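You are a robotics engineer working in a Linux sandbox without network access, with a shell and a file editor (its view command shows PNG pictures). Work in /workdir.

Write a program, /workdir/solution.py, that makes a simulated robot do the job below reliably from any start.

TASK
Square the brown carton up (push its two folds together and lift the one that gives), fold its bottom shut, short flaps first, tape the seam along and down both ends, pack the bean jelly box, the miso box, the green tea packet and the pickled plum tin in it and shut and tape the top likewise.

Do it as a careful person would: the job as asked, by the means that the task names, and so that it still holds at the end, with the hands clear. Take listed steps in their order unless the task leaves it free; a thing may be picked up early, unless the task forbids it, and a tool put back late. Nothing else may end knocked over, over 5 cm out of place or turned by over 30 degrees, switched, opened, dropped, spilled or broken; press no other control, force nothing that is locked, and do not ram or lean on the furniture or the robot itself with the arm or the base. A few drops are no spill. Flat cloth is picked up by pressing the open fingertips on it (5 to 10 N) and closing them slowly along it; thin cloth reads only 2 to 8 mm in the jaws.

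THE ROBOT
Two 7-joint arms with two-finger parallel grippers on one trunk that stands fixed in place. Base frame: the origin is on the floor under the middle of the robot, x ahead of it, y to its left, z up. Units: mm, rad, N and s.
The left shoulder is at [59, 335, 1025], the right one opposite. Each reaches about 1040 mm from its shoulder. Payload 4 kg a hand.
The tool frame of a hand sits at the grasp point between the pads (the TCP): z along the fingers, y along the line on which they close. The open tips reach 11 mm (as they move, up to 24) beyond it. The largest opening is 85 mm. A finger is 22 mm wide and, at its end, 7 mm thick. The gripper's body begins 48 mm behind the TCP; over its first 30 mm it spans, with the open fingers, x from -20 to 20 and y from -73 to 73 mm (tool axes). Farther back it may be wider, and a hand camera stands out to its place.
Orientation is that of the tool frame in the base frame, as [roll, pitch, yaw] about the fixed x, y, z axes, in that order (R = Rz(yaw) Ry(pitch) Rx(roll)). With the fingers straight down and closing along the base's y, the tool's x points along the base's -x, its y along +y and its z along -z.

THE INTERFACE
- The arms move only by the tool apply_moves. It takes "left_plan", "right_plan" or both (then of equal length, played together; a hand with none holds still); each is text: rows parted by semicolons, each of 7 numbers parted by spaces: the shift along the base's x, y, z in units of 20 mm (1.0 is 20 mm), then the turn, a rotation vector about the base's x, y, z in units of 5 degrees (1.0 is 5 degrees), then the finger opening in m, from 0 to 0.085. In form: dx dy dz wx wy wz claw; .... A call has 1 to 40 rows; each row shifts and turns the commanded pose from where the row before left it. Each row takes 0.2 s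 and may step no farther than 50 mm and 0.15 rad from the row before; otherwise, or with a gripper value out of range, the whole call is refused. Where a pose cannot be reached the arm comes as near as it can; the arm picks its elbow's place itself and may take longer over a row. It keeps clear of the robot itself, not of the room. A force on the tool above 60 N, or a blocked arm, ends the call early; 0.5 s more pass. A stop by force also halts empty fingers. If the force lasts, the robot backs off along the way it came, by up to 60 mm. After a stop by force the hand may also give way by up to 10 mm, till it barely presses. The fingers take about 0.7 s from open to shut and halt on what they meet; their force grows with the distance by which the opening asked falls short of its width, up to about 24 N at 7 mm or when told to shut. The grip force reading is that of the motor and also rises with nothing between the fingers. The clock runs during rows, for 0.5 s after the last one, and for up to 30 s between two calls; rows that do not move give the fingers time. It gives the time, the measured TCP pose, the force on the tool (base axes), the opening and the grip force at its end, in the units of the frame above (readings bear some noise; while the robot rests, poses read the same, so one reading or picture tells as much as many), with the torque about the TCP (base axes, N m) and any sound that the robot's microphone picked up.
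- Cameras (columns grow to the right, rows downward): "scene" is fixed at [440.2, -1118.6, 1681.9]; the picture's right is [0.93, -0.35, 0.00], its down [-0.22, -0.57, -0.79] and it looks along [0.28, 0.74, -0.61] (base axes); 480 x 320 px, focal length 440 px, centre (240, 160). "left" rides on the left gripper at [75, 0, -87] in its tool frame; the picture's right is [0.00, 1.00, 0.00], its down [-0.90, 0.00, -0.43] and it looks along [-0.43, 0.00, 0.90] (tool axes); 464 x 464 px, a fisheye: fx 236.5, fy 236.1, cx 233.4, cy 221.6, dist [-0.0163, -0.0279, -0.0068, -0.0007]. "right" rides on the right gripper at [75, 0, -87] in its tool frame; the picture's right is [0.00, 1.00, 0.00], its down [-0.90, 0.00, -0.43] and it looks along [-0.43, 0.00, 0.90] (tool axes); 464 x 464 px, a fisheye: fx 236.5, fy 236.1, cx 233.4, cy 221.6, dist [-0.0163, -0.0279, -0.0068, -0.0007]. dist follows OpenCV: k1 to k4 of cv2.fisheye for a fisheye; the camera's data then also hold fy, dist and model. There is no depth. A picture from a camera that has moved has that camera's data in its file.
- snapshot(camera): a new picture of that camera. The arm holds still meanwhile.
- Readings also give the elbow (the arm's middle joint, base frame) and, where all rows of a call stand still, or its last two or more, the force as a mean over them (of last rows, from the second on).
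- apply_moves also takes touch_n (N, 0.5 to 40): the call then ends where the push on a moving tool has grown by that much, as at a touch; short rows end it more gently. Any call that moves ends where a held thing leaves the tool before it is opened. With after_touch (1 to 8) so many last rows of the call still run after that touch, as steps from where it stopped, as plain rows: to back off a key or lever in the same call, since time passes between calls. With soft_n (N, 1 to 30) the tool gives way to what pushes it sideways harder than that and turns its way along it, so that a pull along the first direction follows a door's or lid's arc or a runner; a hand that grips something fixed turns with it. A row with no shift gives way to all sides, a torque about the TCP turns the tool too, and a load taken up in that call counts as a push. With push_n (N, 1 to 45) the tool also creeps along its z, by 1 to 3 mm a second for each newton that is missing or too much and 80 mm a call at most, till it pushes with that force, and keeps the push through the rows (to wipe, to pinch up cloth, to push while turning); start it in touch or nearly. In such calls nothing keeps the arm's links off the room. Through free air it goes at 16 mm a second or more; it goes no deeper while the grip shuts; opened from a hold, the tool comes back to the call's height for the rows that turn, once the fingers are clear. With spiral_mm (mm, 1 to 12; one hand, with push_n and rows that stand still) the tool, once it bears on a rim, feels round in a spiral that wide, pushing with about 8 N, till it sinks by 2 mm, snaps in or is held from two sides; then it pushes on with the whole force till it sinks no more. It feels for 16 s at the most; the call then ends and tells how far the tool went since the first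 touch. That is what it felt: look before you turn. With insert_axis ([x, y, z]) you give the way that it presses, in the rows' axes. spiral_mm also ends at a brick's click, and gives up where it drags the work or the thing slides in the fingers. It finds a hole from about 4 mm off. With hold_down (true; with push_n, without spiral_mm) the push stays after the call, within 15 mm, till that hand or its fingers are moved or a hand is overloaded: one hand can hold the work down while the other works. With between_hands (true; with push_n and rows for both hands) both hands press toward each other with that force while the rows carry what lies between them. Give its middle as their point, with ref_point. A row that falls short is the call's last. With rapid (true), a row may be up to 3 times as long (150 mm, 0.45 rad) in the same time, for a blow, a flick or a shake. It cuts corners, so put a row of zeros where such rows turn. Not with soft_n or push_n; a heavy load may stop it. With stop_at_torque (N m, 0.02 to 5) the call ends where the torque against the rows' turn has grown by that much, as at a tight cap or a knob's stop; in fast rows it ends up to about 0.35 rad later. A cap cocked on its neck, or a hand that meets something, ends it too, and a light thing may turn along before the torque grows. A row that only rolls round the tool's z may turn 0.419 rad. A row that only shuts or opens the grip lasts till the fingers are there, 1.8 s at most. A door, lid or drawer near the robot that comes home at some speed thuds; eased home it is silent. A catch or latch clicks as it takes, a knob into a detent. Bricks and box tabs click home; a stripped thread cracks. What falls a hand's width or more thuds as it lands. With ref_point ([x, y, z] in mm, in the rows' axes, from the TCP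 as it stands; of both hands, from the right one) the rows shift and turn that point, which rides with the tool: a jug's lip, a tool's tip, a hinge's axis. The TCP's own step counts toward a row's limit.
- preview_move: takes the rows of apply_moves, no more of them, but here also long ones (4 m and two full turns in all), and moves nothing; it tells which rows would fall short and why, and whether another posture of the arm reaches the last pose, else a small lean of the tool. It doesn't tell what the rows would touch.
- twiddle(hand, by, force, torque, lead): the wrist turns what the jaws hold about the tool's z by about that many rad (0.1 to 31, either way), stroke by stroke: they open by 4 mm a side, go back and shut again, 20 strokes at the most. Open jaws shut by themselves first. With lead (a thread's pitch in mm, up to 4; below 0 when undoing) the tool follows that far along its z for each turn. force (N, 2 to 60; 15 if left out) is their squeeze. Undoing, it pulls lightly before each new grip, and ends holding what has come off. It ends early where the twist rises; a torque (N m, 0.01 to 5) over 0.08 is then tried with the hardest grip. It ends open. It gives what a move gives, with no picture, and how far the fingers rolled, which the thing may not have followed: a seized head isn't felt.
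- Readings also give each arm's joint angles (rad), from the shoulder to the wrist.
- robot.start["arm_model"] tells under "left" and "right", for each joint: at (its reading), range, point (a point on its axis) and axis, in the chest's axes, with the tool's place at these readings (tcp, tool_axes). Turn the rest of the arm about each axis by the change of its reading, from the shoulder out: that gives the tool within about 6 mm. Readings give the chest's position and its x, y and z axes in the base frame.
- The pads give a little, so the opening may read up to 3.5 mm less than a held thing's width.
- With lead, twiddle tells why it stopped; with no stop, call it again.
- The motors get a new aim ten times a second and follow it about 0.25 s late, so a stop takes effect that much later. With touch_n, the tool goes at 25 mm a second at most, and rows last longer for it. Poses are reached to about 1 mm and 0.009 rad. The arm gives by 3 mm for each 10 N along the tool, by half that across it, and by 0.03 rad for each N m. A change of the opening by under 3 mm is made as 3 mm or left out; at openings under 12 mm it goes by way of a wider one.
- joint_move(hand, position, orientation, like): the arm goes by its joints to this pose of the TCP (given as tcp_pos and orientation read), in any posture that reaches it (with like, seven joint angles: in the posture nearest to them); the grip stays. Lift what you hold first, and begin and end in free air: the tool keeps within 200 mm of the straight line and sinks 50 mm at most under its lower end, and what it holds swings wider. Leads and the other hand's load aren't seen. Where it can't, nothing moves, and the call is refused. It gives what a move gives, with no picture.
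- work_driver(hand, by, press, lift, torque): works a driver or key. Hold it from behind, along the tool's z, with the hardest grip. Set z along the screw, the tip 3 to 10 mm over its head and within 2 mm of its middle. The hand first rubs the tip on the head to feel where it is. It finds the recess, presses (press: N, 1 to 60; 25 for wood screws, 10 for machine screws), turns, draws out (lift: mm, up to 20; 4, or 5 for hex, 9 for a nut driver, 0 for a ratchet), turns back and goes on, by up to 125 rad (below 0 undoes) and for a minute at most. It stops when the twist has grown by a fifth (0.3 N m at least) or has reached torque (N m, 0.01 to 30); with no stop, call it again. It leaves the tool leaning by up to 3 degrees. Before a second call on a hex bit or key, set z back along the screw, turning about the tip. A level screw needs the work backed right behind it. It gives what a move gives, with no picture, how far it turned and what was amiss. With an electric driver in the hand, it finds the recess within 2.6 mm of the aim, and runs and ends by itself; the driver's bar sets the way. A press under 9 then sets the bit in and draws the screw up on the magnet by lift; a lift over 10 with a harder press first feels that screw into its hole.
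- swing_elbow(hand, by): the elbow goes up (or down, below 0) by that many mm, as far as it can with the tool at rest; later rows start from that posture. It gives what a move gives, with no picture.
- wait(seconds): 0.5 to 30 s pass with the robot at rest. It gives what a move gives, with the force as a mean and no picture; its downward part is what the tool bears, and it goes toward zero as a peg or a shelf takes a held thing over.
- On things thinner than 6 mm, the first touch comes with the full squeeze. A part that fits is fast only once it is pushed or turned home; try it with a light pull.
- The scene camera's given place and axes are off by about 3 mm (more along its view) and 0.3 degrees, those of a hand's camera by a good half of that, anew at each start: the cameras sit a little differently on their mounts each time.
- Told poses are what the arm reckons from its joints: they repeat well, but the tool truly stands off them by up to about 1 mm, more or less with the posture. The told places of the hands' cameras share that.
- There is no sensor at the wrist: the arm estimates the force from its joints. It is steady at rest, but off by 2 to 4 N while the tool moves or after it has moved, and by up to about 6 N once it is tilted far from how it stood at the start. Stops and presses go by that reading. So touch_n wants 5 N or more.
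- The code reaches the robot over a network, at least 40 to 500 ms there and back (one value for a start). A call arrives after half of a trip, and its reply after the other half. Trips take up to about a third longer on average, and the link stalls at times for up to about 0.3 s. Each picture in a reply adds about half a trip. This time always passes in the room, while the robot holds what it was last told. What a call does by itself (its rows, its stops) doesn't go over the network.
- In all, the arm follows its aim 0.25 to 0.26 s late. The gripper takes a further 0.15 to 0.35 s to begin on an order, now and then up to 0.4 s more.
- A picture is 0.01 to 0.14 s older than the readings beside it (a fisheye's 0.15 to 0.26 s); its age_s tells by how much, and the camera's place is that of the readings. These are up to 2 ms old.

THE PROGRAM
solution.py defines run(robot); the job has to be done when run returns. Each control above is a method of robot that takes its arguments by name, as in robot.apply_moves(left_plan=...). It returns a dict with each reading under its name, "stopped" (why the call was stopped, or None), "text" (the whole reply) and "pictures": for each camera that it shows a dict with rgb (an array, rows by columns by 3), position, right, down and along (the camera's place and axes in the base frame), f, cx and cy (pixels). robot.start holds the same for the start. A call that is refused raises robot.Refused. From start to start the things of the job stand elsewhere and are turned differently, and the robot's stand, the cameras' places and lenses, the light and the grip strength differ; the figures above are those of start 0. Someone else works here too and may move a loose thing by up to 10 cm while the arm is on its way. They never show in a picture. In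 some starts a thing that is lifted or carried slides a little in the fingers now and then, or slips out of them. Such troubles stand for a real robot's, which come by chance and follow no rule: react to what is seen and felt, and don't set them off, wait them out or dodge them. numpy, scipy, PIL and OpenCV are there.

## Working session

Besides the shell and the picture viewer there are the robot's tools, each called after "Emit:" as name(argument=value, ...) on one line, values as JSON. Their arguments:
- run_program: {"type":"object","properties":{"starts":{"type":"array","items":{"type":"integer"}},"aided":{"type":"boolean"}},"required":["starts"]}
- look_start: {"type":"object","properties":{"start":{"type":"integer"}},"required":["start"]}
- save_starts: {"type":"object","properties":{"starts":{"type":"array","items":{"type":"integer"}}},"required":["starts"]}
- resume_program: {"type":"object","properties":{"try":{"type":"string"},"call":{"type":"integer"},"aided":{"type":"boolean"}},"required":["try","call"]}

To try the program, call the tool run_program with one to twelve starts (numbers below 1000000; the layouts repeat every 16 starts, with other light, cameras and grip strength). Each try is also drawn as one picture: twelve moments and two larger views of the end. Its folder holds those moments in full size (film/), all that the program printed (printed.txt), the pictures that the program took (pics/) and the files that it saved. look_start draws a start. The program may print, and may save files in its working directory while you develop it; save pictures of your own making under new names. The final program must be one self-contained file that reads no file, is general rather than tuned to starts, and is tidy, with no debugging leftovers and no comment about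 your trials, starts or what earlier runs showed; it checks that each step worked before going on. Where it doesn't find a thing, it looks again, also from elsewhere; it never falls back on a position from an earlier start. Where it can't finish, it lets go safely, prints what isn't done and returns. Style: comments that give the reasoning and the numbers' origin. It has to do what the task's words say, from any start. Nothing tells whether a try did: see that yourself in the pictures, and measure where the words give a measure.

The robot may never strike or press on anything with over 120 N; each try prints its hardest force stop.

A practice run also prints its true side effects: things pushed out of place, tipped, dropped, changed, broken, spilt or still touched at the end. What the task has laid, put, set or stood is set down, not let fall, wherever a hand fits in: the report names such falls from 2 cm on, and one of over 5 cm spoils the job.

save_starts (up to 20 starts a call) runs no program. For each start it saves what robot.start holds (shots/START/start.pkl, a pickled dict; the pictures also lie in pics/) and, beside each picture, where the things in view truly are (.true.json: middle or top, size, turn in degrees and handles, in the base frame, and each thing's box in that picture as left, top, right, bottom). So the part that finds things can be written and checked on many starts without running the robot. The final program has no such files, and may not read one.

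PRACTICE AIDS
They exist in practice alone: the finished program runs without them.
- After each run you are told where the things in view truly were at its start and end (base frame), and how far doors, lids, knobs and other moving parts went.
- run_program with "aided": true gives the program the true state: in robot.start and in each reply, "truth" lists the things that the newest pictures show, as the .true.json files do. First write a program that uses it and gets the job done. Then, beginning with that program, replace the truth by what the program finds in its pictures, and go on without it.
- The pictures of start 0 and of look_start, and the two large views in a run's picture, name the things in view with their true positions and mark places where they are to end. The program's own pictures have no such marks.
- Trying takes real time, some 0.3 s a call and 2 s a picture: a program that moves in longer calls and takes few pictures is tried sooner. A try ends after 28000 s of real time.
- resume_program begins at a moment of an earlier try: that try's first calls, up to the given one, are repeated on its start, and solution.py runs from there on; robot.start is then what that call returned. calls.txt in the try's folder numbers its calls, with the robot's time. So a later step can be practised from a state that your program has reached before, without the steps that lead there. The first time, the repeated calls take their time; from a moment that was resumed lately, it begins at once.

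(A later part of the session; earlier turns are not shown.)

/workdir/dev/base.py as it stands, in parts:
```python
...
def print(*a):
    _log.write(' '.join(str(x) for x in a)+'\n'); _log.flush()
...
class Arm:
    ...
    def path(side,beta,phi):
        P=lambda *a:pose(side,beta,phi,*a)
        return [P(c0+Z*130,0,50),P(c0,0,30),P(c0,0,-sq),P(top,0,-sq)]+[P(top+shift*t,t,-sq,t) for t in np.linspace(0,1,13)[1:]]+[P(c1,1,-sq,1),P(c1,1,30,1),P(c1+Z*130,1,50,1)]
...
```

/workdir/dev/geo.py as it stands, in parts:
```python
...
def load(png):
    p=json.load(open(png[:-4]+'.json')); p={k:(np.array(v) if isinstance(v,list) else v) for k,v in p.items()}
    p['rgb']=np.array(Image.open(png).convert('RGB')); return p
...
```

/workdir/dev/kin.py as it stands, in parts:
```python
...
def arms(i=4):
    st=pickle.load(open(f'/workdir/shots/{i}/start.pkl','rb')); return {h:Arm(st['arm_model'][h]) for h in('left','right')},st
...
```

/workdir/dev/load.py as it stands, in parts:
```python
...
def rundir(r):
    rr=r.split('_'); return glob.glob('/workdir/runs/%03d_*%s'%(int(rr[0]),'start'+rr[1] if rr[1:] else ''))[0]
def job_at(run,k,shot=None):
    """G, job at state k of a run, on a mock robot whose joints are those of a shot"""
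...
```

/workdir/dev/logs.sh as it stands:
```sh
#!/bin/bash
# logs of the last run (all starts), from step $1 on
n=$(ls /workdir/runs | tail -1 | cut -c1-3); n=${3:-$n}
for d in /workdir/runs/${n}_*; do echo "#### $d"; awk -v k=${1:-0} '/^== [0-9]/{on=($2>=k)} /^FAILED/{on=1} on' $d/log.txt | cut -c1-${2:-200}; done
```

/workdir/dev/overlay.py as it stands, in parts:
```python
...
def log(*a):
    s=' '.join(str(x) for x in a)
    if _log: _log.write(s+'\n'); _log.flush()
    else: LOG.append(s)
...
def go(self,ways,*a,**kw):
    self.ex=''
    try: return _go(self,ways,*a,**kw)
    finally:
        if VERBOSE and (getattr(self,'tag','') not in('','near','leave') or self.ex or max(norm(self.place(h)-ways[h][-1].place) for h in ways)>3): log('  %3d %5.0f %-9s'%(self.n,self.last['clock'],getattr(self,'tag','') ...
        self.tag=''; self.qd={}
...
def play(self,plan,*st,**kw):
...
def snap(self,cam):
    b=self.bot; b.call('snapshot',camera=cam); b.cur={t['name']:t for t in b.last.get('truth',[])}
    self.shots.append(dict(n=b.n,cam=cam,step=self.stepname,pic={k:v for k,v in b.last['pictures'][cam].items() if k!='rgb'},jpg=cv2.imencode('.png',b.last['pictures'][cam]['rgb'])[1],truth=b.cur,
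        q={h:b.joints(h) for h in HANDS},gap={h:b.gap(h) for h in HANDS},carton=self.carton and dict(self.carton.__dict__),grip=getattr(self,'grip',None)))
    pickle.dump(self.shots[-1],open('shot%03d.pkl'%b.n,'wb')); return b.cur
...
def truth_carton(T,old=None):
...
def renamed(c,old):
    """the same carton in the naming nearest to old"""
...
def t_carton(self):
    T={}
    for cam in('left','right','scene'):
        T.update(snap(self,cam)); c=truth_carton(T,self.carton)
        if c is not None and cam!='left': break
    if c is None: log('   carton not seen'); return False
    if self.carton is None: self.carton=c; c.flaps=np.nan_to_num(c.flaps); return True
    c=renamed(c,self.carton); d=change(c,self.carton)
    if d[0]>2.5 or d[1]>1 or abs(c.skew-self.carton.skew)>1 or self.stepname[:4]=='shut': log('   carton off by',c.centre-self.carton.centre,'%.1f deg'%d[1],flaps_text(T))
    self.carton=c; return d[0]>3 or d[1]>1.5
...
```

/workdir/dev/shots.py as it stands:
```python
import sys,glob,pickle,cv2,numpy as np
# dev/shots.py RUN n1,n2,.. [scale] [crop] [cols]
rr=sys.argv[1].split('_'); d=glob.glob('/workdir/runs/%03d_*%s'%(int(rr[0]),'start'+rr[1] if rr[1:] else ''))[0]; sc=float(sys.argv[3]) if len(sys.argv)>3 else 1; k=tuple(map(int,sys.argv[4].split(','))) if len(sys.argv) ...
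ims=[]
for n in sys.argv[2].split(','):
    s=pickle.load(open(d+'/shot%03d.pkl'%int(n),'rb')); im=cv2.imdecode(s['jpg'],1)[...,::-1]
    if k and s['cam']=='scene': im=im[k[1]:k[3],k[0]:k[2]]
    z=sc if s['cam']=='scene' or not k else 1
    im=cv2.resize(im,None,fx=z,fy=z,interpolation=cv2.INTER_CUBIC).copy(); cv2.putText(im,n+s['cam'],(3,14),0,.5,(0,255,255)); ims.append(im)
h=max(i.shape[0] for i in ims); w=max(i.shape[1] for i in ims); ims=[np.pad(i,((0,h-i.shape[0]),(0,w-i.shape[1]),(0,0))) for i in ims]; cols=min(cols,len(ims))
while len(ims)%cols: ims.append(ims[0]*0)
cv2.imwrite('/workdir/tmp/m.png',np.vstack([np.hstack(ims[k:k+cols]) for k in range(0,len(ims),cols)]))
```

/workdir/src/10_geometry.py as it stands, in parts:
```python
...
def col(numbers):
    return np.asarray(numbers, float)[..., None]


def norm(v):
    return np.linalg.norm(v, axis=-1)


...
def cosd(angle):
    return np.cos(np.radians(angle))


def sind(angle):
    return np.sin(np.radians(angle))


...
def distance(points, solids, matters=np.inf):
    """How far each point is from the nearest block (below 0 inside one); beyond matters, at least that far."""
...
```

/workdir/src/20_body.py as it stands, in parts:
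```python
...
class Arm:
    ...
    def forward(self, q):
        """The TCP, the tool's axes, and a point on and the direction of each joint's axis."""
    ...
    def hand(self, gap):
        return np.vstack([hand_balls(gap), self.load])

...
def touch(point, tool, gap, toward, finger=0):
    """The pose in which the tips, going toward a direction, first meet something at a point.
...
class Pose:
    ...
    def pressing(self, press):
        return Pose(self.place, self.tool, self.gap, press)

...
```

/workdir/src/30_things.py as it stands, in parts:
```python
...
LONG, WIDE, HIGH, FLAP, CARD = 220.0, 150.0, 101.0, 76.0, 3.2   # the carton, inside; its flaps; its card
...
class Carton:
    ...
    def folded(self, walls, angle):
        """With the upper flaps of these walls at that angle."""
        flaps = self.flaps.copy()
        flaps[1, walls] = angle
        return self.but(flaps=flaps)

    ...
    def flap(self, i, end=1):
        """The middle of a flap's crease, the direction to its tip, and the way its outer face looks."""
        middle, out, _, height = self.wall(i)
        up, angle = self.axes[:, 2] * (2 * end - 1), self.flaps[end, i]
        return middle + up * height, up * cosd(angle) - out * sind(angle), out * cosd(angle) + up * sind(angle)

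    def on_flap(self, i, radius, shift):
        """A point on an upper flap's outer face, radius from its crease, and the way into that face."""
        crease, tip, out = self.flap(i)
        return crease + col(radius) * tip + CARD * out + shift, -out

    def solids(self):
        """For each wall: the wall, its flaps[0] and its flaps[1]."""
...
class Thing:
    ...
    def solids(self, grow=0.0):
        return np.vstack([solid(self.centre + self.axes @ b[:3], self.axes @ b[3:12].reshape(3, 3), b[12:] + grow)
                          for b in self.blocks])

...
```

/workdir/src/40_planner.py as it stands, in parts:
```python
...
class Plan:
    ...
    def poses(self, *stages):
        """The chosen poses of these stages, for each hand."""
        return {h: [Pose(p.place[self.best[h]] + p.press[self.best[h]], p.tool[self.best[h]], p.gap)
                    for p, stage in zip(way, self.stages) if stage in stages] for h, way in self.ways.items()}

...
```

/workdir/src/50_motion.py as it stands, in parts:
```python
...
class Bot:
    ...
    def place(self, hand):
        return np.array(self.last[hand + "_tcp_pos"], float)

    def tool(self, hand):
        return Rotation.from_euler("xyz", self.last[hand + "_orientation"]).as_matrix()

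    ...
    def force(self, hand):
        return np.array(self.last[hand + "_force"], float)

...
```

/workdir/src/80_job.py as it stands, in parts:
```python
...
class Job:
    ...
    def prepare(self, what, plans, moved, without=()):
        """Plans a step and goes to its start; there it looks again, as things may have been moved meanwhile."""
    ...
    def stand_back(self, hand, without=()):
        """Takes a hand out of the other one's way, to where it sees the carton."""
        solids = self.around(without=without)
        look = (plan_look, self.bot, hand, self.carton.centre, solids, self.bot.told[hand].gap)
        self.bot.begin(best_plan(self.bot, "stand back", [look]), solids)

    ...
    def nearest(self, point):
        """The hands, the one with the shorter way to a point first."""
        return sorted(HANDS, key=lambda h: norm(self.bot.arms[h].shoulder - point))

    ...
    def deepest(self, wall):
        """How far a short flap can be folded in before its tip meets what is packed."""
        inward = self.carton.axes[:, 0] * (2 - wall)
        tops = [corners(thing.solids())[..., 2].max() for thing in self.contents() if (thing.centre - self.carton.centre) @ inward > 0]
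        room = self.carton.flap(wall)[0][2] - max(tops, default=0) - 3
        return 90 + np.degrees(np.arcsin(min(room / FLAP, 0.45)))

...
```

View /workdir/runs/048_start10/film.png

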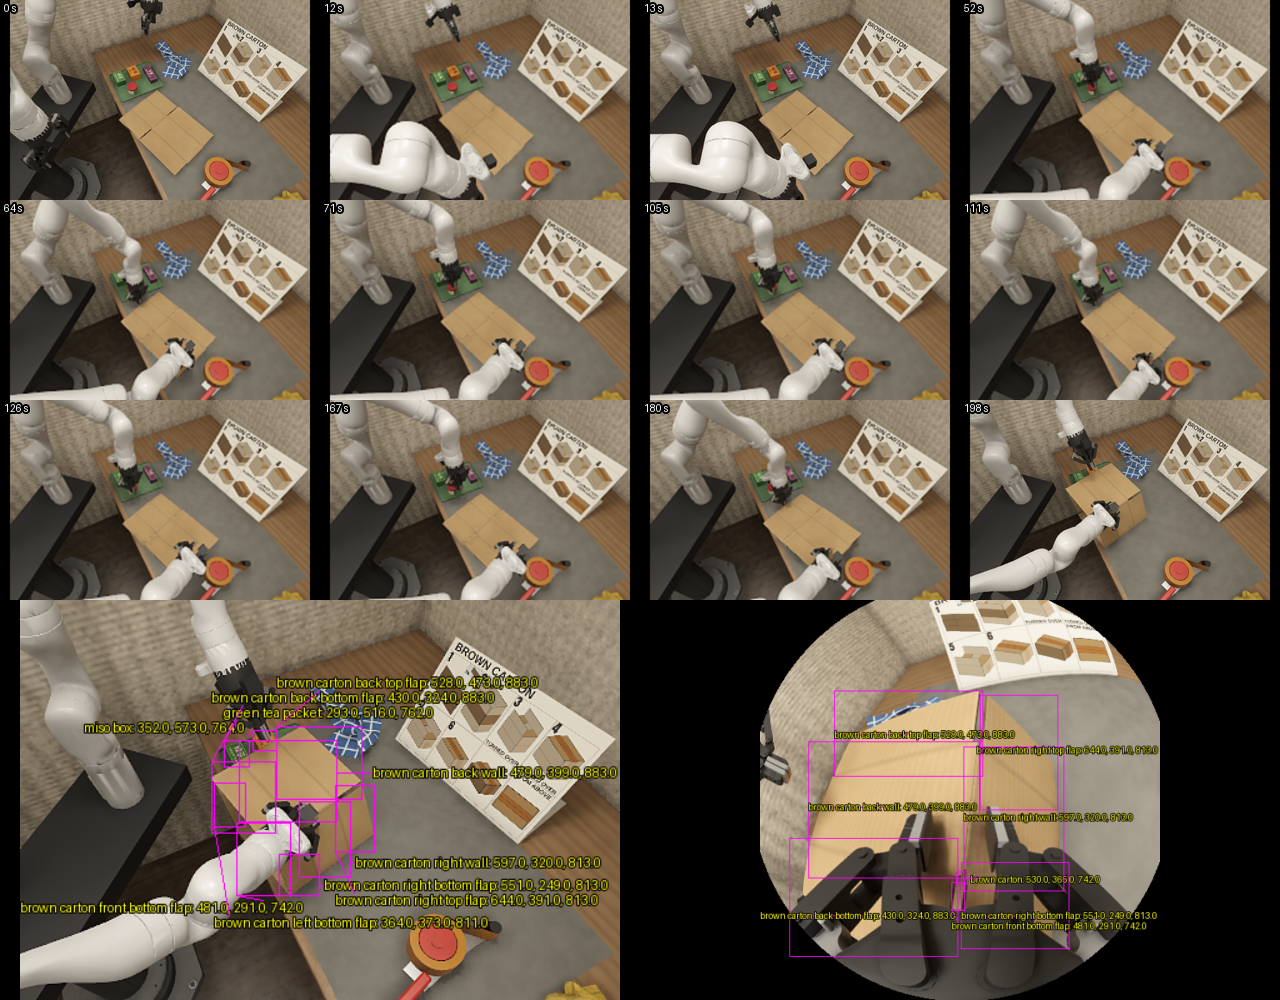

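```bash
cd /workdir; python3 - <<'E'
import pickle,numpy as np
s=pickle.load(open('runs/048_start10/shot038.pkl','rb')); s2=pickle.load(open('runs/048_start10/shot037.pkl','rb'))
T={**s2['truth'],**s['truth']}
for n in ('brown carton','green tray','pickled plum tin','bean jelly box','green tea packet'): print(n,T.get(n,{}).get('centre'),T.get(n,{}).get('yaw'))
for r,ns in (('048_start0',(214,215,216,217)),('048_start9',(132,138))):
  for n in ns:
    s=pickle.load(open(f'runs/{r}/shot{n}.pkl','rb')); print(n,s['cam'],{k:(v['centre'],v['yaw'],v.get('tilt')) for k,v in s['truth'].items() if 'carton' not in k})
E
python3 dev/shots.py 48_0 200,214,215 1 - 3; cp tmp/m.png tmp/m1.png; python3 dev/shots.py 48_9 138 1 - 1; python3 - <<'E'
import cv2,numpy as np,glob
a=cv2.imread('/workdir/tmp/m1.png'); b=cv2.imread('/workdir/tmp/m.png'); f=cv2.imread(sorted(glob.glob('/workdir/runs/048_start9/film/*.png'))[-1]); f=cv2.resize(f,(742,464))
cv2.imwrite('/workdir/tmp/m.png',np.vstack([a,np.pad(np.hstack([b,f]),((0,0),(0,a.shape[1]-464-742),(0,0)))]))
E
```

```text
brown carton [566.0, 342.0, 742.0] -28.0
green tray [377.0, 541.0, 747.0] -46.0
pickled plum tin [388.0, 473.0, 765.0] -46.0
bean jelly box [436.0, 598.0, 758.0] -46.0
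green tea packet [293.0, 516.0, 762.0] -46.0Traceback (most recent call last):
  File "<stdin>", line 7, in <module>
KeyError: 'yaw'
```

View /workdir/tmp/m.png

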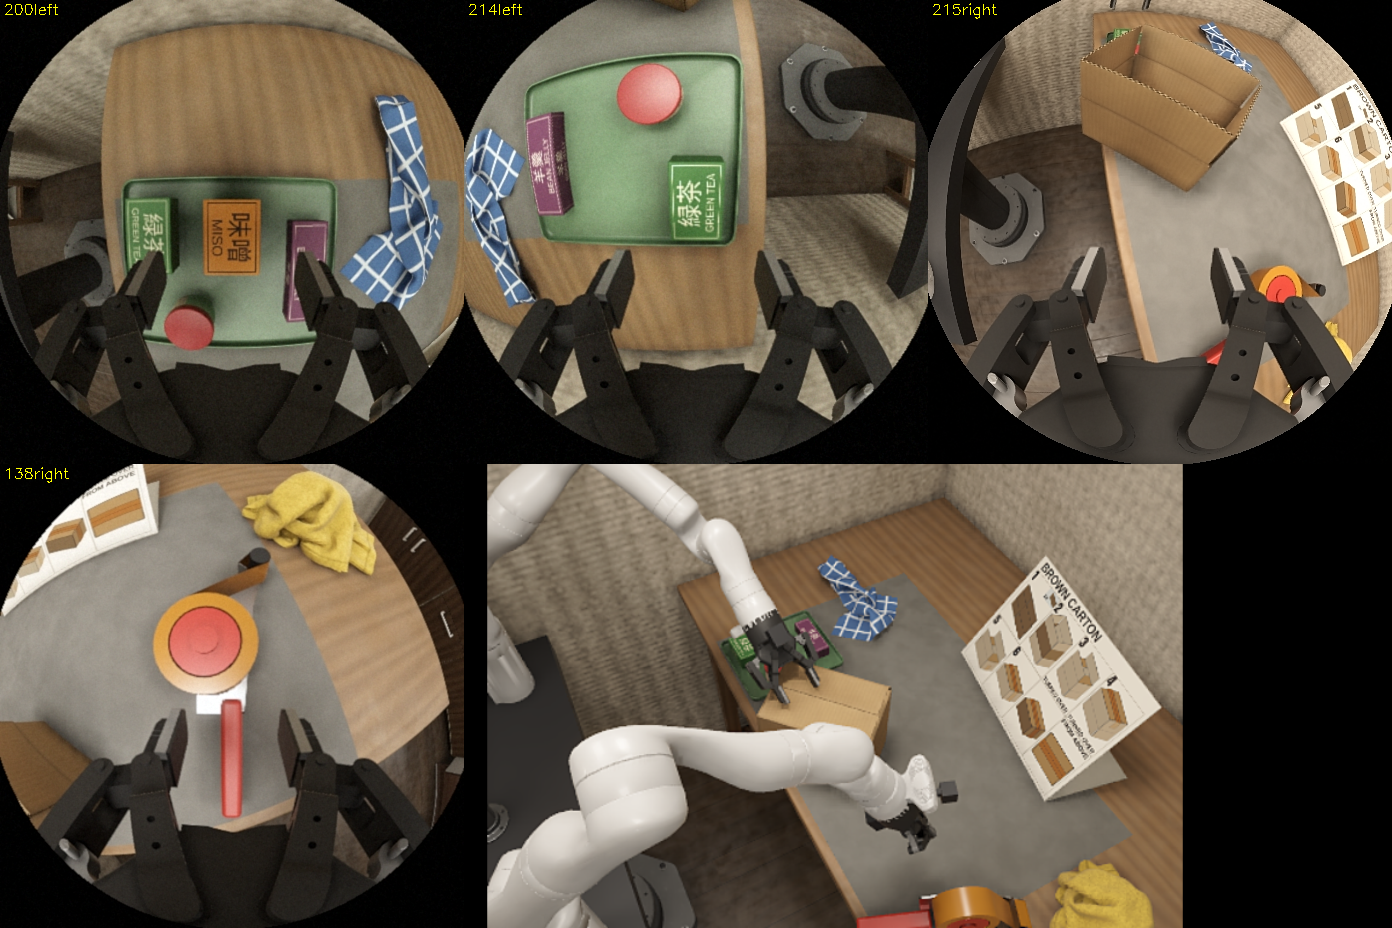

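```bash
cd /workdir; python3 - <<'E'
import pickle,numpy as np,glob
for f in sorted(glob.glob('runs/048_start0/shot*.pkl')):
    s=pickle.load(open(f,'rb')); t=s['truth'].get('green tea packet')
    if t and (s['n']<10 or 195<s['n']<240): print(s['n'],s['cam'],t['centre'],t.get('yaw'),t.get('tilt'),t.get('size'))
print(pickle.load(open('runs/048_start9/shot138.pkl','rb'))['truth']['red tape gun'])
E
cat > tmp/t3.py <<'E'
import sys; sys.path.insert(0,'dev'); from load import *
import glob,pickle
# which things moved between first and later sightings, in all runs
for d in sorted(glob.glob('/workdir/runs/04[4-8]_*')):
    first={}; out=[]
    for f in sorted(glob.glob(d+'/shot*.pkl')):
        s=pickle.load(open(f,'rb'))
        for n,t in s['truth'].items():
            if n in('green tray','miso box','green tea packet','bean jelly box','pickled plum tin','red tape gun'):
                c=np.array(t['centre']); 
                if n in first and np.linalg.norm(c-first[n])>6 and abs(c[2]-first[n][2])<2 and np.linalg.norm(c-first[n])<130: out.append((s['n'],s['step'][:12],n,(c-first[n]).tolist()))
                if n not in first or abs(c[2]-first[n][2])<2: first[n]=c
    if out: print(d[-11:],out)
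E
python3 tmp/t3.py
```

```text
3 left [580.0, 206.0, 762.0] -95.0 0 [75.0, 48.0, 36.0]
5 right [580.0, 206.0, 762.0] -95.0 0 [75.0, 48.0, 36.0]
6 scene [580.0, 206.0, 762.0] -95.0 0 [75.0, 48.0, 36.0]
198 left [580.0, 206.0, 762.0] -95.0 0 [75.0, 48.0, 36.0]
199 right [580.0, 206.0, 762.0] -95.0 0 [75.0, 48.0, 36.0]
200 left [580.0, 206.0, 762.0] -95.0 0 [75.0, 48.0, 36.0]
201 right [580.0, 206.0, 762.0] -95.0 0 [75.0, 48.0, 36.0]
214 left [580.0, 206.0, 762.0] -95.0 0 [75.0, 48.0, 36.0]
215 right [580.0, 206.0, 762.0] -95.0 0 [75.0, 48.0, 36.0]
216 left [580.0, 206.0, 762.0] -95.0 0 [75.0, 48.0, 36.0]
217 right [580.0, 206.0, 762.0] -95.0 0 [75.0, 48.0, 36.0]
229 left [612.0, 198.0, 768.0] -97.0 90 [75.0, 48.0, 36.0]
230 right [612.0, 198.0, 768.0] -97.0 90 [75.0, 48.0, 36.0]
231 left [612.0, 198.0, 768.0] -97.0 90 [75.0, 48.0, 36.0]
232 right [612.0, 198.0, 768.0] -97.0 90 [75.0, 48.0, 36.0]
{'name': 'red tape gun', 'centre': [699.0, -475.0, 769.0], 'size': [307.0, 125.0, 58.0], 'yaw': -22.0, 'tilt': 0, 'foot_top_z': [740.0, 798.0], 'handles': [[605.0, -455.0, 769.0]]}
048_start13 [(123, 'take the tap', 'red tape gun', [-81.0, -30.0, 0.0])]
```

```bash
cd /workdir; cat > tmp/t4.py <<'E'
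import sys; sys.path.insert(0,'dev'); from load import *
G,job=job_at('48_0',14,214); b=job.bot; globals().update({k:v for k,v in G.items() if not k.startswith('__')})
s=pickle.load(open(rundir('48_0')+'/shot214.pkl','rb')); print(s['gap'])
arm=b.arms['left']; p,t=[a[0] for a in arm.forward(s['q']['left'][None])[:2]]; print(p,np.round(t,2).tolist()); p=p-Z*110
H=arm.hand(66); c=p+H[:,:3]@t.T
for n,th in {**job.goods,'tray':job.tray,'carton':job.carton}.items():
    d=distance(c,th.solids())-H[:,3]; i=d.argmin(); print(n,th.centre,d[i].round(1),H[i,:3],c[i])
print(s['truth']['green tray'])
E
python3 tmp/t4.py; for d in runs/048_*; do grep -h -B1 "lift+carr" $d/log.txt | grep -E "near|lift" | sed 's/  */ /g' | cut -d' ' -f4- | tr '\n' '|'; echo; done
```

```text
{'left': 66.5, 'right': 59.5}
[579.5 205.7 887.9] [[-0.08, -1.0, 0.0], [-1.0, 0.08, -0.0], [0.0, -0.0, -1.0]]
green tea packet [580. 206. 762.] 10.2 [ -7.3 -36.6   1.7] [616.6 209.9 776.3]
bean jelly box [735. 153. 758.] 84.9 [  7.  -58.  -34.3] [636.6 193.9 812.4]
pickled plum tin [609. 107. 765.] 57.6 [  6.  -43.6 -23.3] [622.4 196.  801.3]
tray [654. 160. 747.] 10.8 [-7.3 36.6 13. ] [543.6 216.  764.8]
carton [ 607.3 -119.4  792.3] 101.2 [ 87. -12. -91.] [583.9 118.1 869. ]
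{'name': 'green tray', 'centre': [654.0, 160.0, 747.0], 'size': [200.0, 240.0, 14.0], 'yaw': -95.0, 'tilt': 0, 'foot_top_z': [740.0, 754.0]}
lift+carr L e[0 0 1] F[-3 0 0] g52 |near L e[4 0 8] F[ 2 1 11] g72 |lift+carr L e[-1 -1 0] F[-1 0 0] g0 |lift+carr L e[ 1 1 -1] F[-2 0 -2] g38 |lift+carr L e[ 0 -1 -1] F[-2 1 0] g52 |




lift+carr L e[ 0 1 -1] F[ 1 2 -1] g52 |lift+carr L e[0 1 0] F[0 1 0] g47 |lift+carr L e[1 0 0] F[ 1 0 -1] g38 |lift+carr L e[ 1 -2 0] F[ 0 1 -1] g52 |


lift+carr L e[0 0 0] F[-1 1 -2] g52 |lift+carr L e[-1 0 0] F[-1 0 0] g47 |lift+carr L e[0 0 1] F[-2 -1 -3] g38 |lift+carr L e[ 0 0 -1] F[ 0 2 -1] g52 |
lift+carr L e[0 0 0] F[ 0 -1 -3] g52 |lift+carr L e[ 0 1 -1] F[ 1 -1 -2] g47 |lift+carr L e[0 0 0] F[ 2 -2 -2] g38 |lift+carr L e[0 1 0] F[ 1 -2 0] g52 |
```

```bash
cd /workdir; for d in runs/048_*; do echo ${d#runs/048_} $(awk -v a=3 -v b=3 '/^== [0-9]/{on=($2>=a&&$2<=b)} on' $d/log.txt | grep -h -E " raise | let go |carton off" | tail -3 | sed 's/stopped.*//; s/  */ /g; s/ g[0-9]*//g; s/L e\[[^]]*\] F\[[^]]*\]//; s/^ [0-9]* [0-9]*//' | tr '\n' ' ' | cut -c1-190); done; for d in runs/048_*; do echo ${d#runs/048_} $(awk '/^== [0-9]/{on=($2==6||$2==18)} on' $d/log.txt | grep -E "carton off|##" | grep -v " 0.0 deg" | sed 's/carton off by//; s/  */ /g; s/ [bf][ar][a-z]*=[-0-9.]*//g; s/bofl//g; s/tofl/T/g' | tr '\n' '|' | cut -c1-420); done
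```

```text
start0 raise R e[ 2 -1 8] F[ 0 -4 9] leto R e[2 0 7] F[ 0 -3 8] carton off by [-1.8 -3.4 0. ] 0.4 deg lewa=91.1
start1 raise R e[0 2 8] F[ 0 -3 13] leto R e[0 2 7] F[ 0 -3 13] carton off by [ 2.9 -4.9 -0.1] 0.5 deg lewa=91.7
start10 carton off by [12.8 -6.3 -0. ] 0.2 deg lewa=2 raise R e[1 1 7] F[ 1 -1 6] leto R e[0 0 1] F[1 0 0]
start11 raise R e[3 0 8] F[0 0 6] leto R e[2 2 7] F[1 2 4] carton off by [-2.1 -9.9 -0.2] 2.1 deg lewa=91
start12 raise R e[0 1 8] F[-4 2 18] leto R e[1 1 7] F[-3 2 16] carton off by [-1.3 -4.3 -0.1] 0.1 deg lewa=91.1 frbofl=1.1
start13 raise R e[2 1 8] F[2 2 6] leto R e[2 0 7] F[2 2 5] carton off by [-2.1 -6.9 0.1] 2.4 deg lewa=90.4
start2 raise R e[1 0 7] F[-2 -4 10] leto R e[1 1 7] F[-2 -3 10] carton off by [ 2.2 -5.2 -0. ] 0.6 deg lewa=91.3
start3 raise R e[1 0 8] F[-4 -1 17] leto R e[1 1 8] F[-3 0 16] carton off by [-2.3 -2.5 0. ] 0.1 deg lewa=92
start4 raise R e[0 1 8] F[-2 -1 11] leto R e[0 2 7] F[-2 -1 10] carton off by [ 0.7 -4.5 -0.1] 0.2 deg lewa=91.4
start5 raise R e[1 2 7] F[-2 -4 13] leto R e[1 3 7] F[-2 -3 13] carton off by [-6.1 -5.3 -0.1] 0.5 deg lewa=91.2
start8 raise R e[1 0 7] F[-2 -1 20] leto R e[1 0 7] F[-1 -1 20] carton off by [-1.1 -6.8 -0.1] 0.5 deg lewa=91.5
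start9 raise R e[2 0 8] F[ 2 -3 6] leto R e[2 1 7] F[ 3 -2 6] carton off by [-0.7 -6.4 -0.1] 1.7 deg lewa=91.1
start0 [ 13.3 -12.5 0. ] 1.7 deg lewa=88.5 ri=65.5| [ 4.9 1.3 -0. ] 0.2 deg ri=65.3 le=69.9 lewa=91.8| ## ri=95.4 le=95.2 lewa=91 off [-2 0 0] [0 0 0]| [-1.5 1.3 0. ] 0.1 deg ri=95.8 le=95.6 lewa=91| [-3.5 1.3 0. ] 0.2 deg le=90 lewa=91.7 ri=90| ## le=90 lewa=91.8 ri=90 off [0 0 0] [0 0 0]| [ 1. -1.2 0. ] 0.1 deg lewa=91.7 riT=58.1 le=89.7 ri=89.7| [ 8. -9.3 0. ] 0.9 deg riT=58 leT=61.2 lewa=91.7 ri=89.7 le=89.7| ## leT=95
start1 [ 23.4 -21.2 0. ] 1.9 deg lewa=88.1 ri=47.9| [-4.1 4.2 -0. ] 0.5 deg ri=47.8 le=68.2 lewa=88| ## ri=95.3 le=95.4 lewa=87.7 off [-3 0 0] [0 0 0]| [-2. 2. 0.] 0.1 deg ri=96 le=95.8 lewa=87.7| [-5.8 1.1 0. ] 0.4 deg le=90 ri=90 lewa=87.5| ## le=90 ri=90 lewa=87.6 off [0 0 0] [0 0 0]|
start10
start11 [ 21.3 -13. 0. ] 3.8 deg lewa=87.4 ri=58.7| [-9. 7.5 0.1] 0.4 deg ri=58.6 le=67.4 lewa=87.4| ## le=96.1 ri=89 off [11 1 0] [ 0 0 -1]|
start12 [-0.1 14.2 0. ] 1.2 deg le=71.5 lewa=87.4| [ 93.1 -39.9 -0. ] 1.8 deg ri=12.5 le=71.4 lewa=87.1| ## ri=12.4 le=71.5 off [ 16 -10 0] [0 0 6]|
start13 [12.2 -8.2 0. ] 1.5 deg lewa=88 ri=61.4| [-1. 1.8 0. ] 2.2 deg le=69.1 ri=61.2 lewa=87.4| ## le=96.7 ri=94.5 off [6 0 0] [ 0 0 -1]| [ 5.5 -3.1 -0. ] 0.9 deg le=96.9 ri=94.8 lewa=87.4| [ 0.5 -0.1 0. ] 0.1 deg le=97 ri=94.8 lewa=87.4| [2.5 2.6 0. ] 0.1 deg le=90 lewa=87.9 ri=90| ## le=90 lewa=87.9 ri=90 off [ 0 -1 0] [0 0 0]| ## | ## |
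start2 [ 0.5 -5.2 -0. ] 0.6 deg lewa=91.6 ri=69.9| [-6.5 12.4 0. ] 2.9 deg ri=69.6 le=67 lewa=89| ## ri=96.6 le=96.4 lewa=88 off [-1 0 0] [0 0 0]| [-2. 2.4 1.4] 0.9 deg le=90 lewa=87.8 ri=90| [-0.1 -0.1 0. ] 0.2 deg le=90 lewa=87.9 ri=90| ## le=90 ri=90 lewa=88.4 off [-1 -2 -1] [0 1 0]|
start3 [-5.5 -3.5 -0. ] 0.4 deg le=73 lewa=91.1| [-18.8 -2.5 0. ] 4.2 deg le=72.6 ri=64.1 lewa=87.7| ## le=97.7 ri=90.5 lewa=87.5 off [-10 -1 0] [ 0 0 -3]|
start4 [ 33. -19.1 -0. ] 2.6 deg lewa=88.4 ri=45.7| [-13.5 8.7 0. ] 0.5 deg ri=45.4 le=65.9 lewa=88.1| ## le=95.3 ri=94 lewa=88.1 off [ 3 -1 0] [0 0 1]| [ 2.4 -2.7 0.1] 0.9 deg le=95.9 ri=94.8 lewa=88.1| [ 0. 0. -0.] 0.1 deg le=96.1 ri=95.1 lewa=88.1| [-1.7 -1. 0. ] 0.2 deg le=89.7 lewa=88.5 ri=89.7| ## le=90 ri=90 lewa=88.5 off [0 0 0] [0 0 0]| ## leT=95.5 riT=95.5 lewa=88.5 le=89.7 off [0 0 0] [0 0 0]| ## riT=90 leT=90 o
start5 [ 11.7 -12.7 -0. ] 0.2 deg lewa=89.1 ri=65.3| [-10.2 10.4 0. ] 0.5 deg ri=65 le=67.7 lewa=88.2| ## ri=95.7 le=94.9 lewa=87.4 off [-4 0 0] [0 0 0]| [-2.5 2.7 0. ] 0.2 deg ri=96.2 le=95.4 lewa=87.4| [-1.8 1.3 1.6] 1.0 deg le=90 lewa=87.5 ri=90| ## le=90 lewa=88.4 ri=90.1 off [ 0 0 -2] [0 1 0]| [-4.2 4. -0. ] 0.7 deg riT=57.3 leT=63.5 lewa=88.5 ri=89.7 le=89.7| ## leT=94.9 riT=94.6 lewa=88.5 le=89.7 ri=89.7 off [0 0 0]
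start8 [-17.5 -3.5 -0. ] 0.1 deg le=78.3 lewa=91.5| [-13.3 8.8 0. ] 2.8 deg le=78 ri=65.6 lewa=88.2| ## le=96.6 ri=96.1 off [0 0 0] [0 0 0]| [0.2 0.1 0.1] 0.1 deg le=96.6 ri=96.1| [-1.9 -3.7 1.1] 1.0 deg ri=90 le=90| [-0. -0.1 0. ] 0.2 deg ri=90 le=90 lewa=87.7| ## ri=90.1 le=90.3 lewa=87.6 off [ 0 -4 -1] [0 1 1]|
start9 [ 3.5 -5. -0. ] 0.6 deg lewa=88.7 ri=68.6| [ 9.8 -2.9 -0. ] 0.4 deg ri=68.4 le=71.6 lewa=91.8| ## ri=96.6 le=96.2 lewa=90.6 off [-1 0 0] [0 0 0]| [-2.5 1.3 0. ] 0.1 deg le=90 lewa=91.2 ri=90| ## le=90 ri=90 lewa=91.2 off [ 0 -1 0] [0 0 0]|
```

```bash
cd /workdir; cat > tmp/x_crease.py <<'E'

def folding(carton, wall, angle, shift, radius, tilt, tool):
    carton = carton.folded(wall, angle)
    out, tip = carton.wall(wall)[1], carton.flap(wall)[1]
    point, into = carton.on_flap(wall, FLAP + (radius - FLAP) * np.interp(angle, (50, 90), (0, 1)), shift)
    if angle > 50:
        return touch(point, tool, 0, into).pressing(into * 3)
    down = -Z * col(cosd(tilt)) - out * col(sind(tilt))
    return touch(point, tool, 0, down).pressing(-tip * np.interp(angle, (0, 25, 50), PRESS))
def shut(self):
    bot=self.bot; holder, helper = self.nearest(self.carton.centre); self.stand_back(helper)
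    global PRESS
    for wall,PRESS in zip((1,3),PRESSES):
        plan = self.prepare("fold a short flap", lambda: [(plan_crease, holder, self.carton, wall, self.deepest(wall), self.around)], self.see_carton)
        bot.play(plan, "near"); out=self.carton.wall(wall)[1]; F0=bot.force(holder); t=bot.tool(holder)
        log('tool z.out %.2f  y.out %.2f x.out %.2f'%(t[:,2]@out,t[:,1]@out,t[:,0]@out))
        for a,p in zip((0,12,25,38,50,63,76,88,100,112,117),plan.poses('fold')[holder]):
            VERB=globals().update(VERBOSE=False); bot.go({holder:[p]},step=6,angle=.06); globals().update(VERBOSE=True)
            c=renamed(truth_carton(snap(self,'scene')),self.carton); F=bot.force(holder)-F0; e=bot.place(holder)-p.place
            log('  a%3d flap %.1f skew %.1f moved in %.1f side %.1f  F out %.1f up %.1f  e out %.1f up %.1f'%(a,c.flaps[1,wall],c.skew,-(c.centre-self.carton.centre)@out,(c.centre-self.carton.centre)@np.cross(Z,out),F@out,F[2],e@out,e[2]))
        bot.play(plan, "leave", step=12); self.carton = plan.result; self.see_carton()
Job.shut=shut
PRESSES=((5,7,3),(10,11,5))
E
python3 dev/build.py --resume 48_4 6 --last 6 --extra tmp/x_crease.py
```

```text
048_start4 call 70
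```

Emit:
resume_program(try="048_start4", call=70, aided=true)

```text
start 4: the program ran to its end; ended at 226 s after 62 calls; force stops 0; side effects: none; picture: runs/050_start4/film.png
truly, at the start (base frame, mm): brown carton middle [657.0, -30.0, 742.0], turned -94.0 degrees; bean jelly box middle [741.0, 259.0, 758.0], turned -91.0 degrees; brown carton inside top [613.0, -27.0, 818.0], turned -94.0 degrees; miso box middle [664.0, 301.0, 764.0], turned -91.0 degrees; green tea packet middle [582.0, 302.0, 762.0], turned -91.0 degrees; pickled plum tin middle [618.0, 205.0, 765.0], turned -91.0 degrees; brown carton back bottom flap middle [558.0, -173.0, 751.0], turned to 0.0 degrees (shut 90.0, open 0.0); brown carton front bottom flap middle [569.0, -24.0, 742.0], turned to 0.0 degrees (shut 90.0, open 0.0); brown carton back wall middle [647.0, -180.0, 751.0], turned to 178.0 degrees (shut 90.0, open 0.0); green tray middle [659.0, 261.0, 747.0], turned -91.0 degrees; brown carton left bottom flap middle [575.0, 11.0, 748.0], turned to 0.0 degrees (shut 90.0, open 0.0); brown carton left wall middle [660.0, 5.0, 748.0], turned to 2.0 degrees (shut 90.0, open 0.0); brown carton back top flap middle [735.0, -186.0, 751.0], turned to 0.0 degrees (shut 90.0, open 0.0); brown carton front top flap middle [746.0, -36.0, 742.0], turned to 0.0 degrees (shut 90.0, open 0.0); brown carton left top flap middle [745.0, -1.0, 748.0], turned to 0.0 degrees (shut 90.0, open 0.0); red tape gun middle [705.0, -434.0, 769.0], turned -8.0 degrees
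truly, at the end (base frame, mm): brown carton middle [592.0, -93.0, 866.0], turned -30.0 degrees; bean jelly box middle [741.0, 259.0, 758.0], turned -91.0 degrees; brown carton inside top [631.0, -26.0, 911.0], turned -30.0 degrees; miso box middle [664.0, 301.0, 764.0], turned -91.0 degrees; green tea packet middle [582.0, 302.0, 762.0], turned -91.0 degrees; pickled plum tin middle [618.0, 205.0, 765.0], turned -91.0 degrees; brown carton left bottom flap middle [566.0, 10.0, 931.0], turned to 62.3 degrees (shut 90.0, open 0.0); brown carton back bottom flap middle [675.0, 37.0, 955.0], turned to 0.0 degrees (shut 90.0, open 0.0); brown carton front bottom flap middle [592.0, -93.0, 955.0], turned to -0.1 degrees (shut 90.0, open 0.0); brown carton right bottom flap middle [707.0, -69.0, 940.0], turned to 45.8 degrees (shut 90.0, open 0.0); brown carton left wall middle [537.0, 29.0, 866.0], turned to 87.5 degrees (shut 90.0, open 0.0); brown carton back wall middle [675.0, 37.0, 866.0], turned to 92.5 degrees (shut 90.0, open 0.0); brown carton right wall middle [731.0, -84.0, 866.0], turned to 87.5 degrees (shut 90.0, open 0.0); brown carton left top flap middle [537.0, 29.0, 782.0], turned to -0.0 degrees (shut 90.0, open 0.0); brown carton back top flap middle [675.0, 36.0, 778.0], turned to 0.8 degrees (shut 90.0, open 0.0); brown carton front top flap middle [593.0, -92.0, 778.0], turned to 1.2 degrees (shut 90.0, open 0.0)
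truly, parts that move: brown carton back bottom flap turns from 90 (shut) to 0 (open) degrees: 0 at the start, 0 to 0 on the way, 0 at the end; brown carton front bottom flap turns from 90 (shut) to 0 (open) degrees: 0 at the start, -0.2 to 0.3 on the way, -0.1 at the end; brown carton back wall turns from 90 (shut) to 0 (open) degrees: 178 at the start, 45 to 178 on the way, 92.5 at the end; brown carton left bottom flap turns from 90 (shut) to 0 (open) degrees: 0 at the start, 0 to 119 on the way, 62.3 at the end; brown carton left wall turns from 90 (shut) to 0 (open) degrees: 2 at the start, 2 to 135 on the way, 87.5 at the end; brown carton back top flap turns from 90 (shut) to 0 (open) degrees: 0 at the start, -0.3 to 1.6 on the way, 0.8 at the end; brown carton front top flap turns from 90 (shut) to 0 (open) degrees: 0 at the start, 0 to 1.3 on the way, 1.2 at the end; brown carton left top flap turns from 90 (shut) to 0 (open) degrees: 0 at the start, 0 to 0 on the way, -0 at the end
```

```bash
cd /workdir; dev/logs.sh 0 220
```

```text
#### /workdir/runs/050_start4
== 6 shut the bottom  call 70  t=166
 plan fold a short flap =1.00 1.00 0s ['r az-128 ln29']
   carton off by [-0.  0.  0.] 0.0 deg lewa=89.6
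tool z.out 0.00  y.out 0.01 x.out 1.00
  a  0 flap -0.1 skew 90.4 moved in -0.3 side 0.2  F out 0.4 up 3.7  e out 0.2 up 3.5
  a 12 flap 9.5 skew 90.4 moved in -0.3 side -0.6  F out 1.3 up 5.3  e out 1.9 up 4.7
  a 25 flap 21.8 skew 90.5 moved in -0.1 side -0.2  F out 1.3 up 7.0  e out 1.0 up 5.9
  a 38 flap 34.9 skew 90.5 moved in 0.0 side -0.0  F out 0.5 up 4.9  e out 0.5 up 3.7
  a 50 flap 46.9 skew 90.4 moved in 0.0 side 0.0  F out 0.5 up 4.0  e out 0.9 up 2.4
  a 63 flap 66.0 skew 90.5 moved in -10.0 side 0.1  F out -1.4 up 4.0  e out -0.6 up 2.8
  a 76 flap 76.8 skew 90.8 moved in -20.5 side 0.1  F out -1.8 up 3.6  e out -0.5 up 1.6
  a 88 flap 87.7 skew 91.2 moved in -27.4 side -0.8  F out 1.3 up 2.3  e out 1.0 up 0.9
  a100 flap 46.0 skew 91.8 moved in -22.1 side -1.1  F out 0.6 up 0.5  e out 0.1 up -0.8
  a112 flap 46.0 skew 91.8 moved in -22.1 side -1.1  F out 0.2 up -1.0  e out 0.2 up -0.5
  a117 flap 46.0 skew 91.8 moved in -22.1 side -1.1  F out -0.2 up 0.2  e out 0.7 up 0.0
   carton off by [ 18.5 -12.   -0. ] 1.2 deg ribofl=46 lewa=88.2
 plan fold a short flap =1.00 0.50>1.00 0s ['r az-134 ln31']
   carton off by [-0.1 -0.   0. ] 0.0 deg lewa=88.2 ribofl=46
tool z.out -0.05  y.out -0.05 x.out -1.00
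  a  0 flap 0.3 skew 91.8 moved in -0.2 side -0.9  F out 0.9 up 10.6  e out -0.5 up 9.0
  a 12 flap 10.3 skew 91.8 moved in -0.3 side -1.0  F out 0.9 up 11.9  e out -0.1 up 9.5
  a 25 flap 22.6 skew 91.8 moved in -0.3 side -1.0  F out -0.2 up 11.4  e out -1.5 up 9.7
  a 38 flap 35.2 skew 91.8 moved in -0.2 side -0.9  F out -0.4 up 8.3  e out -1.6 up 6.7
  a 50 flap 47.4 skew 91.8 moved in 0.0 side 0.0  F out -1.4 up 4.8  e out -1.0 up 4.3
  a 63 flap 68.2 skew 91.8 moved in -11.1 side -0.0  F out -2.4 up 3.1  e out -1.8 up 3.0
  a 76 flap 83.9 skew 91.9 moved in -17.0 side -0.5  F out -0.1 up 2.4  e out -1.1 up 2.1
  a 88 flap 85.7 skew 92.4 moved in 9.8 side -2.9  F out 2.0 up 2.8  e out 0.5 up 2.1
  a100 flap 99.1 skew 92.5 moved in 9.8 side -2.8  F out 0.2 up 3.2  e out -1.0 up 2.7
  a112 flap 112.8 skew 92.5 moved in 9.8 side -2.9  F out -2.2 up 2.4  e out -1.6 up 2.5
  a117 flap 119.0 skew 92.5 moved in 9.8 side -2.9  F out -1.2 up 2.8  e out -1.4 up 2.0
   carton off by [ 5.3 -0.2  0. ] 0.8 deg lebofl=62.3 ribofl=45.8 lewa=87.5 frtofl=1.2
== END call 132 t=225 
```

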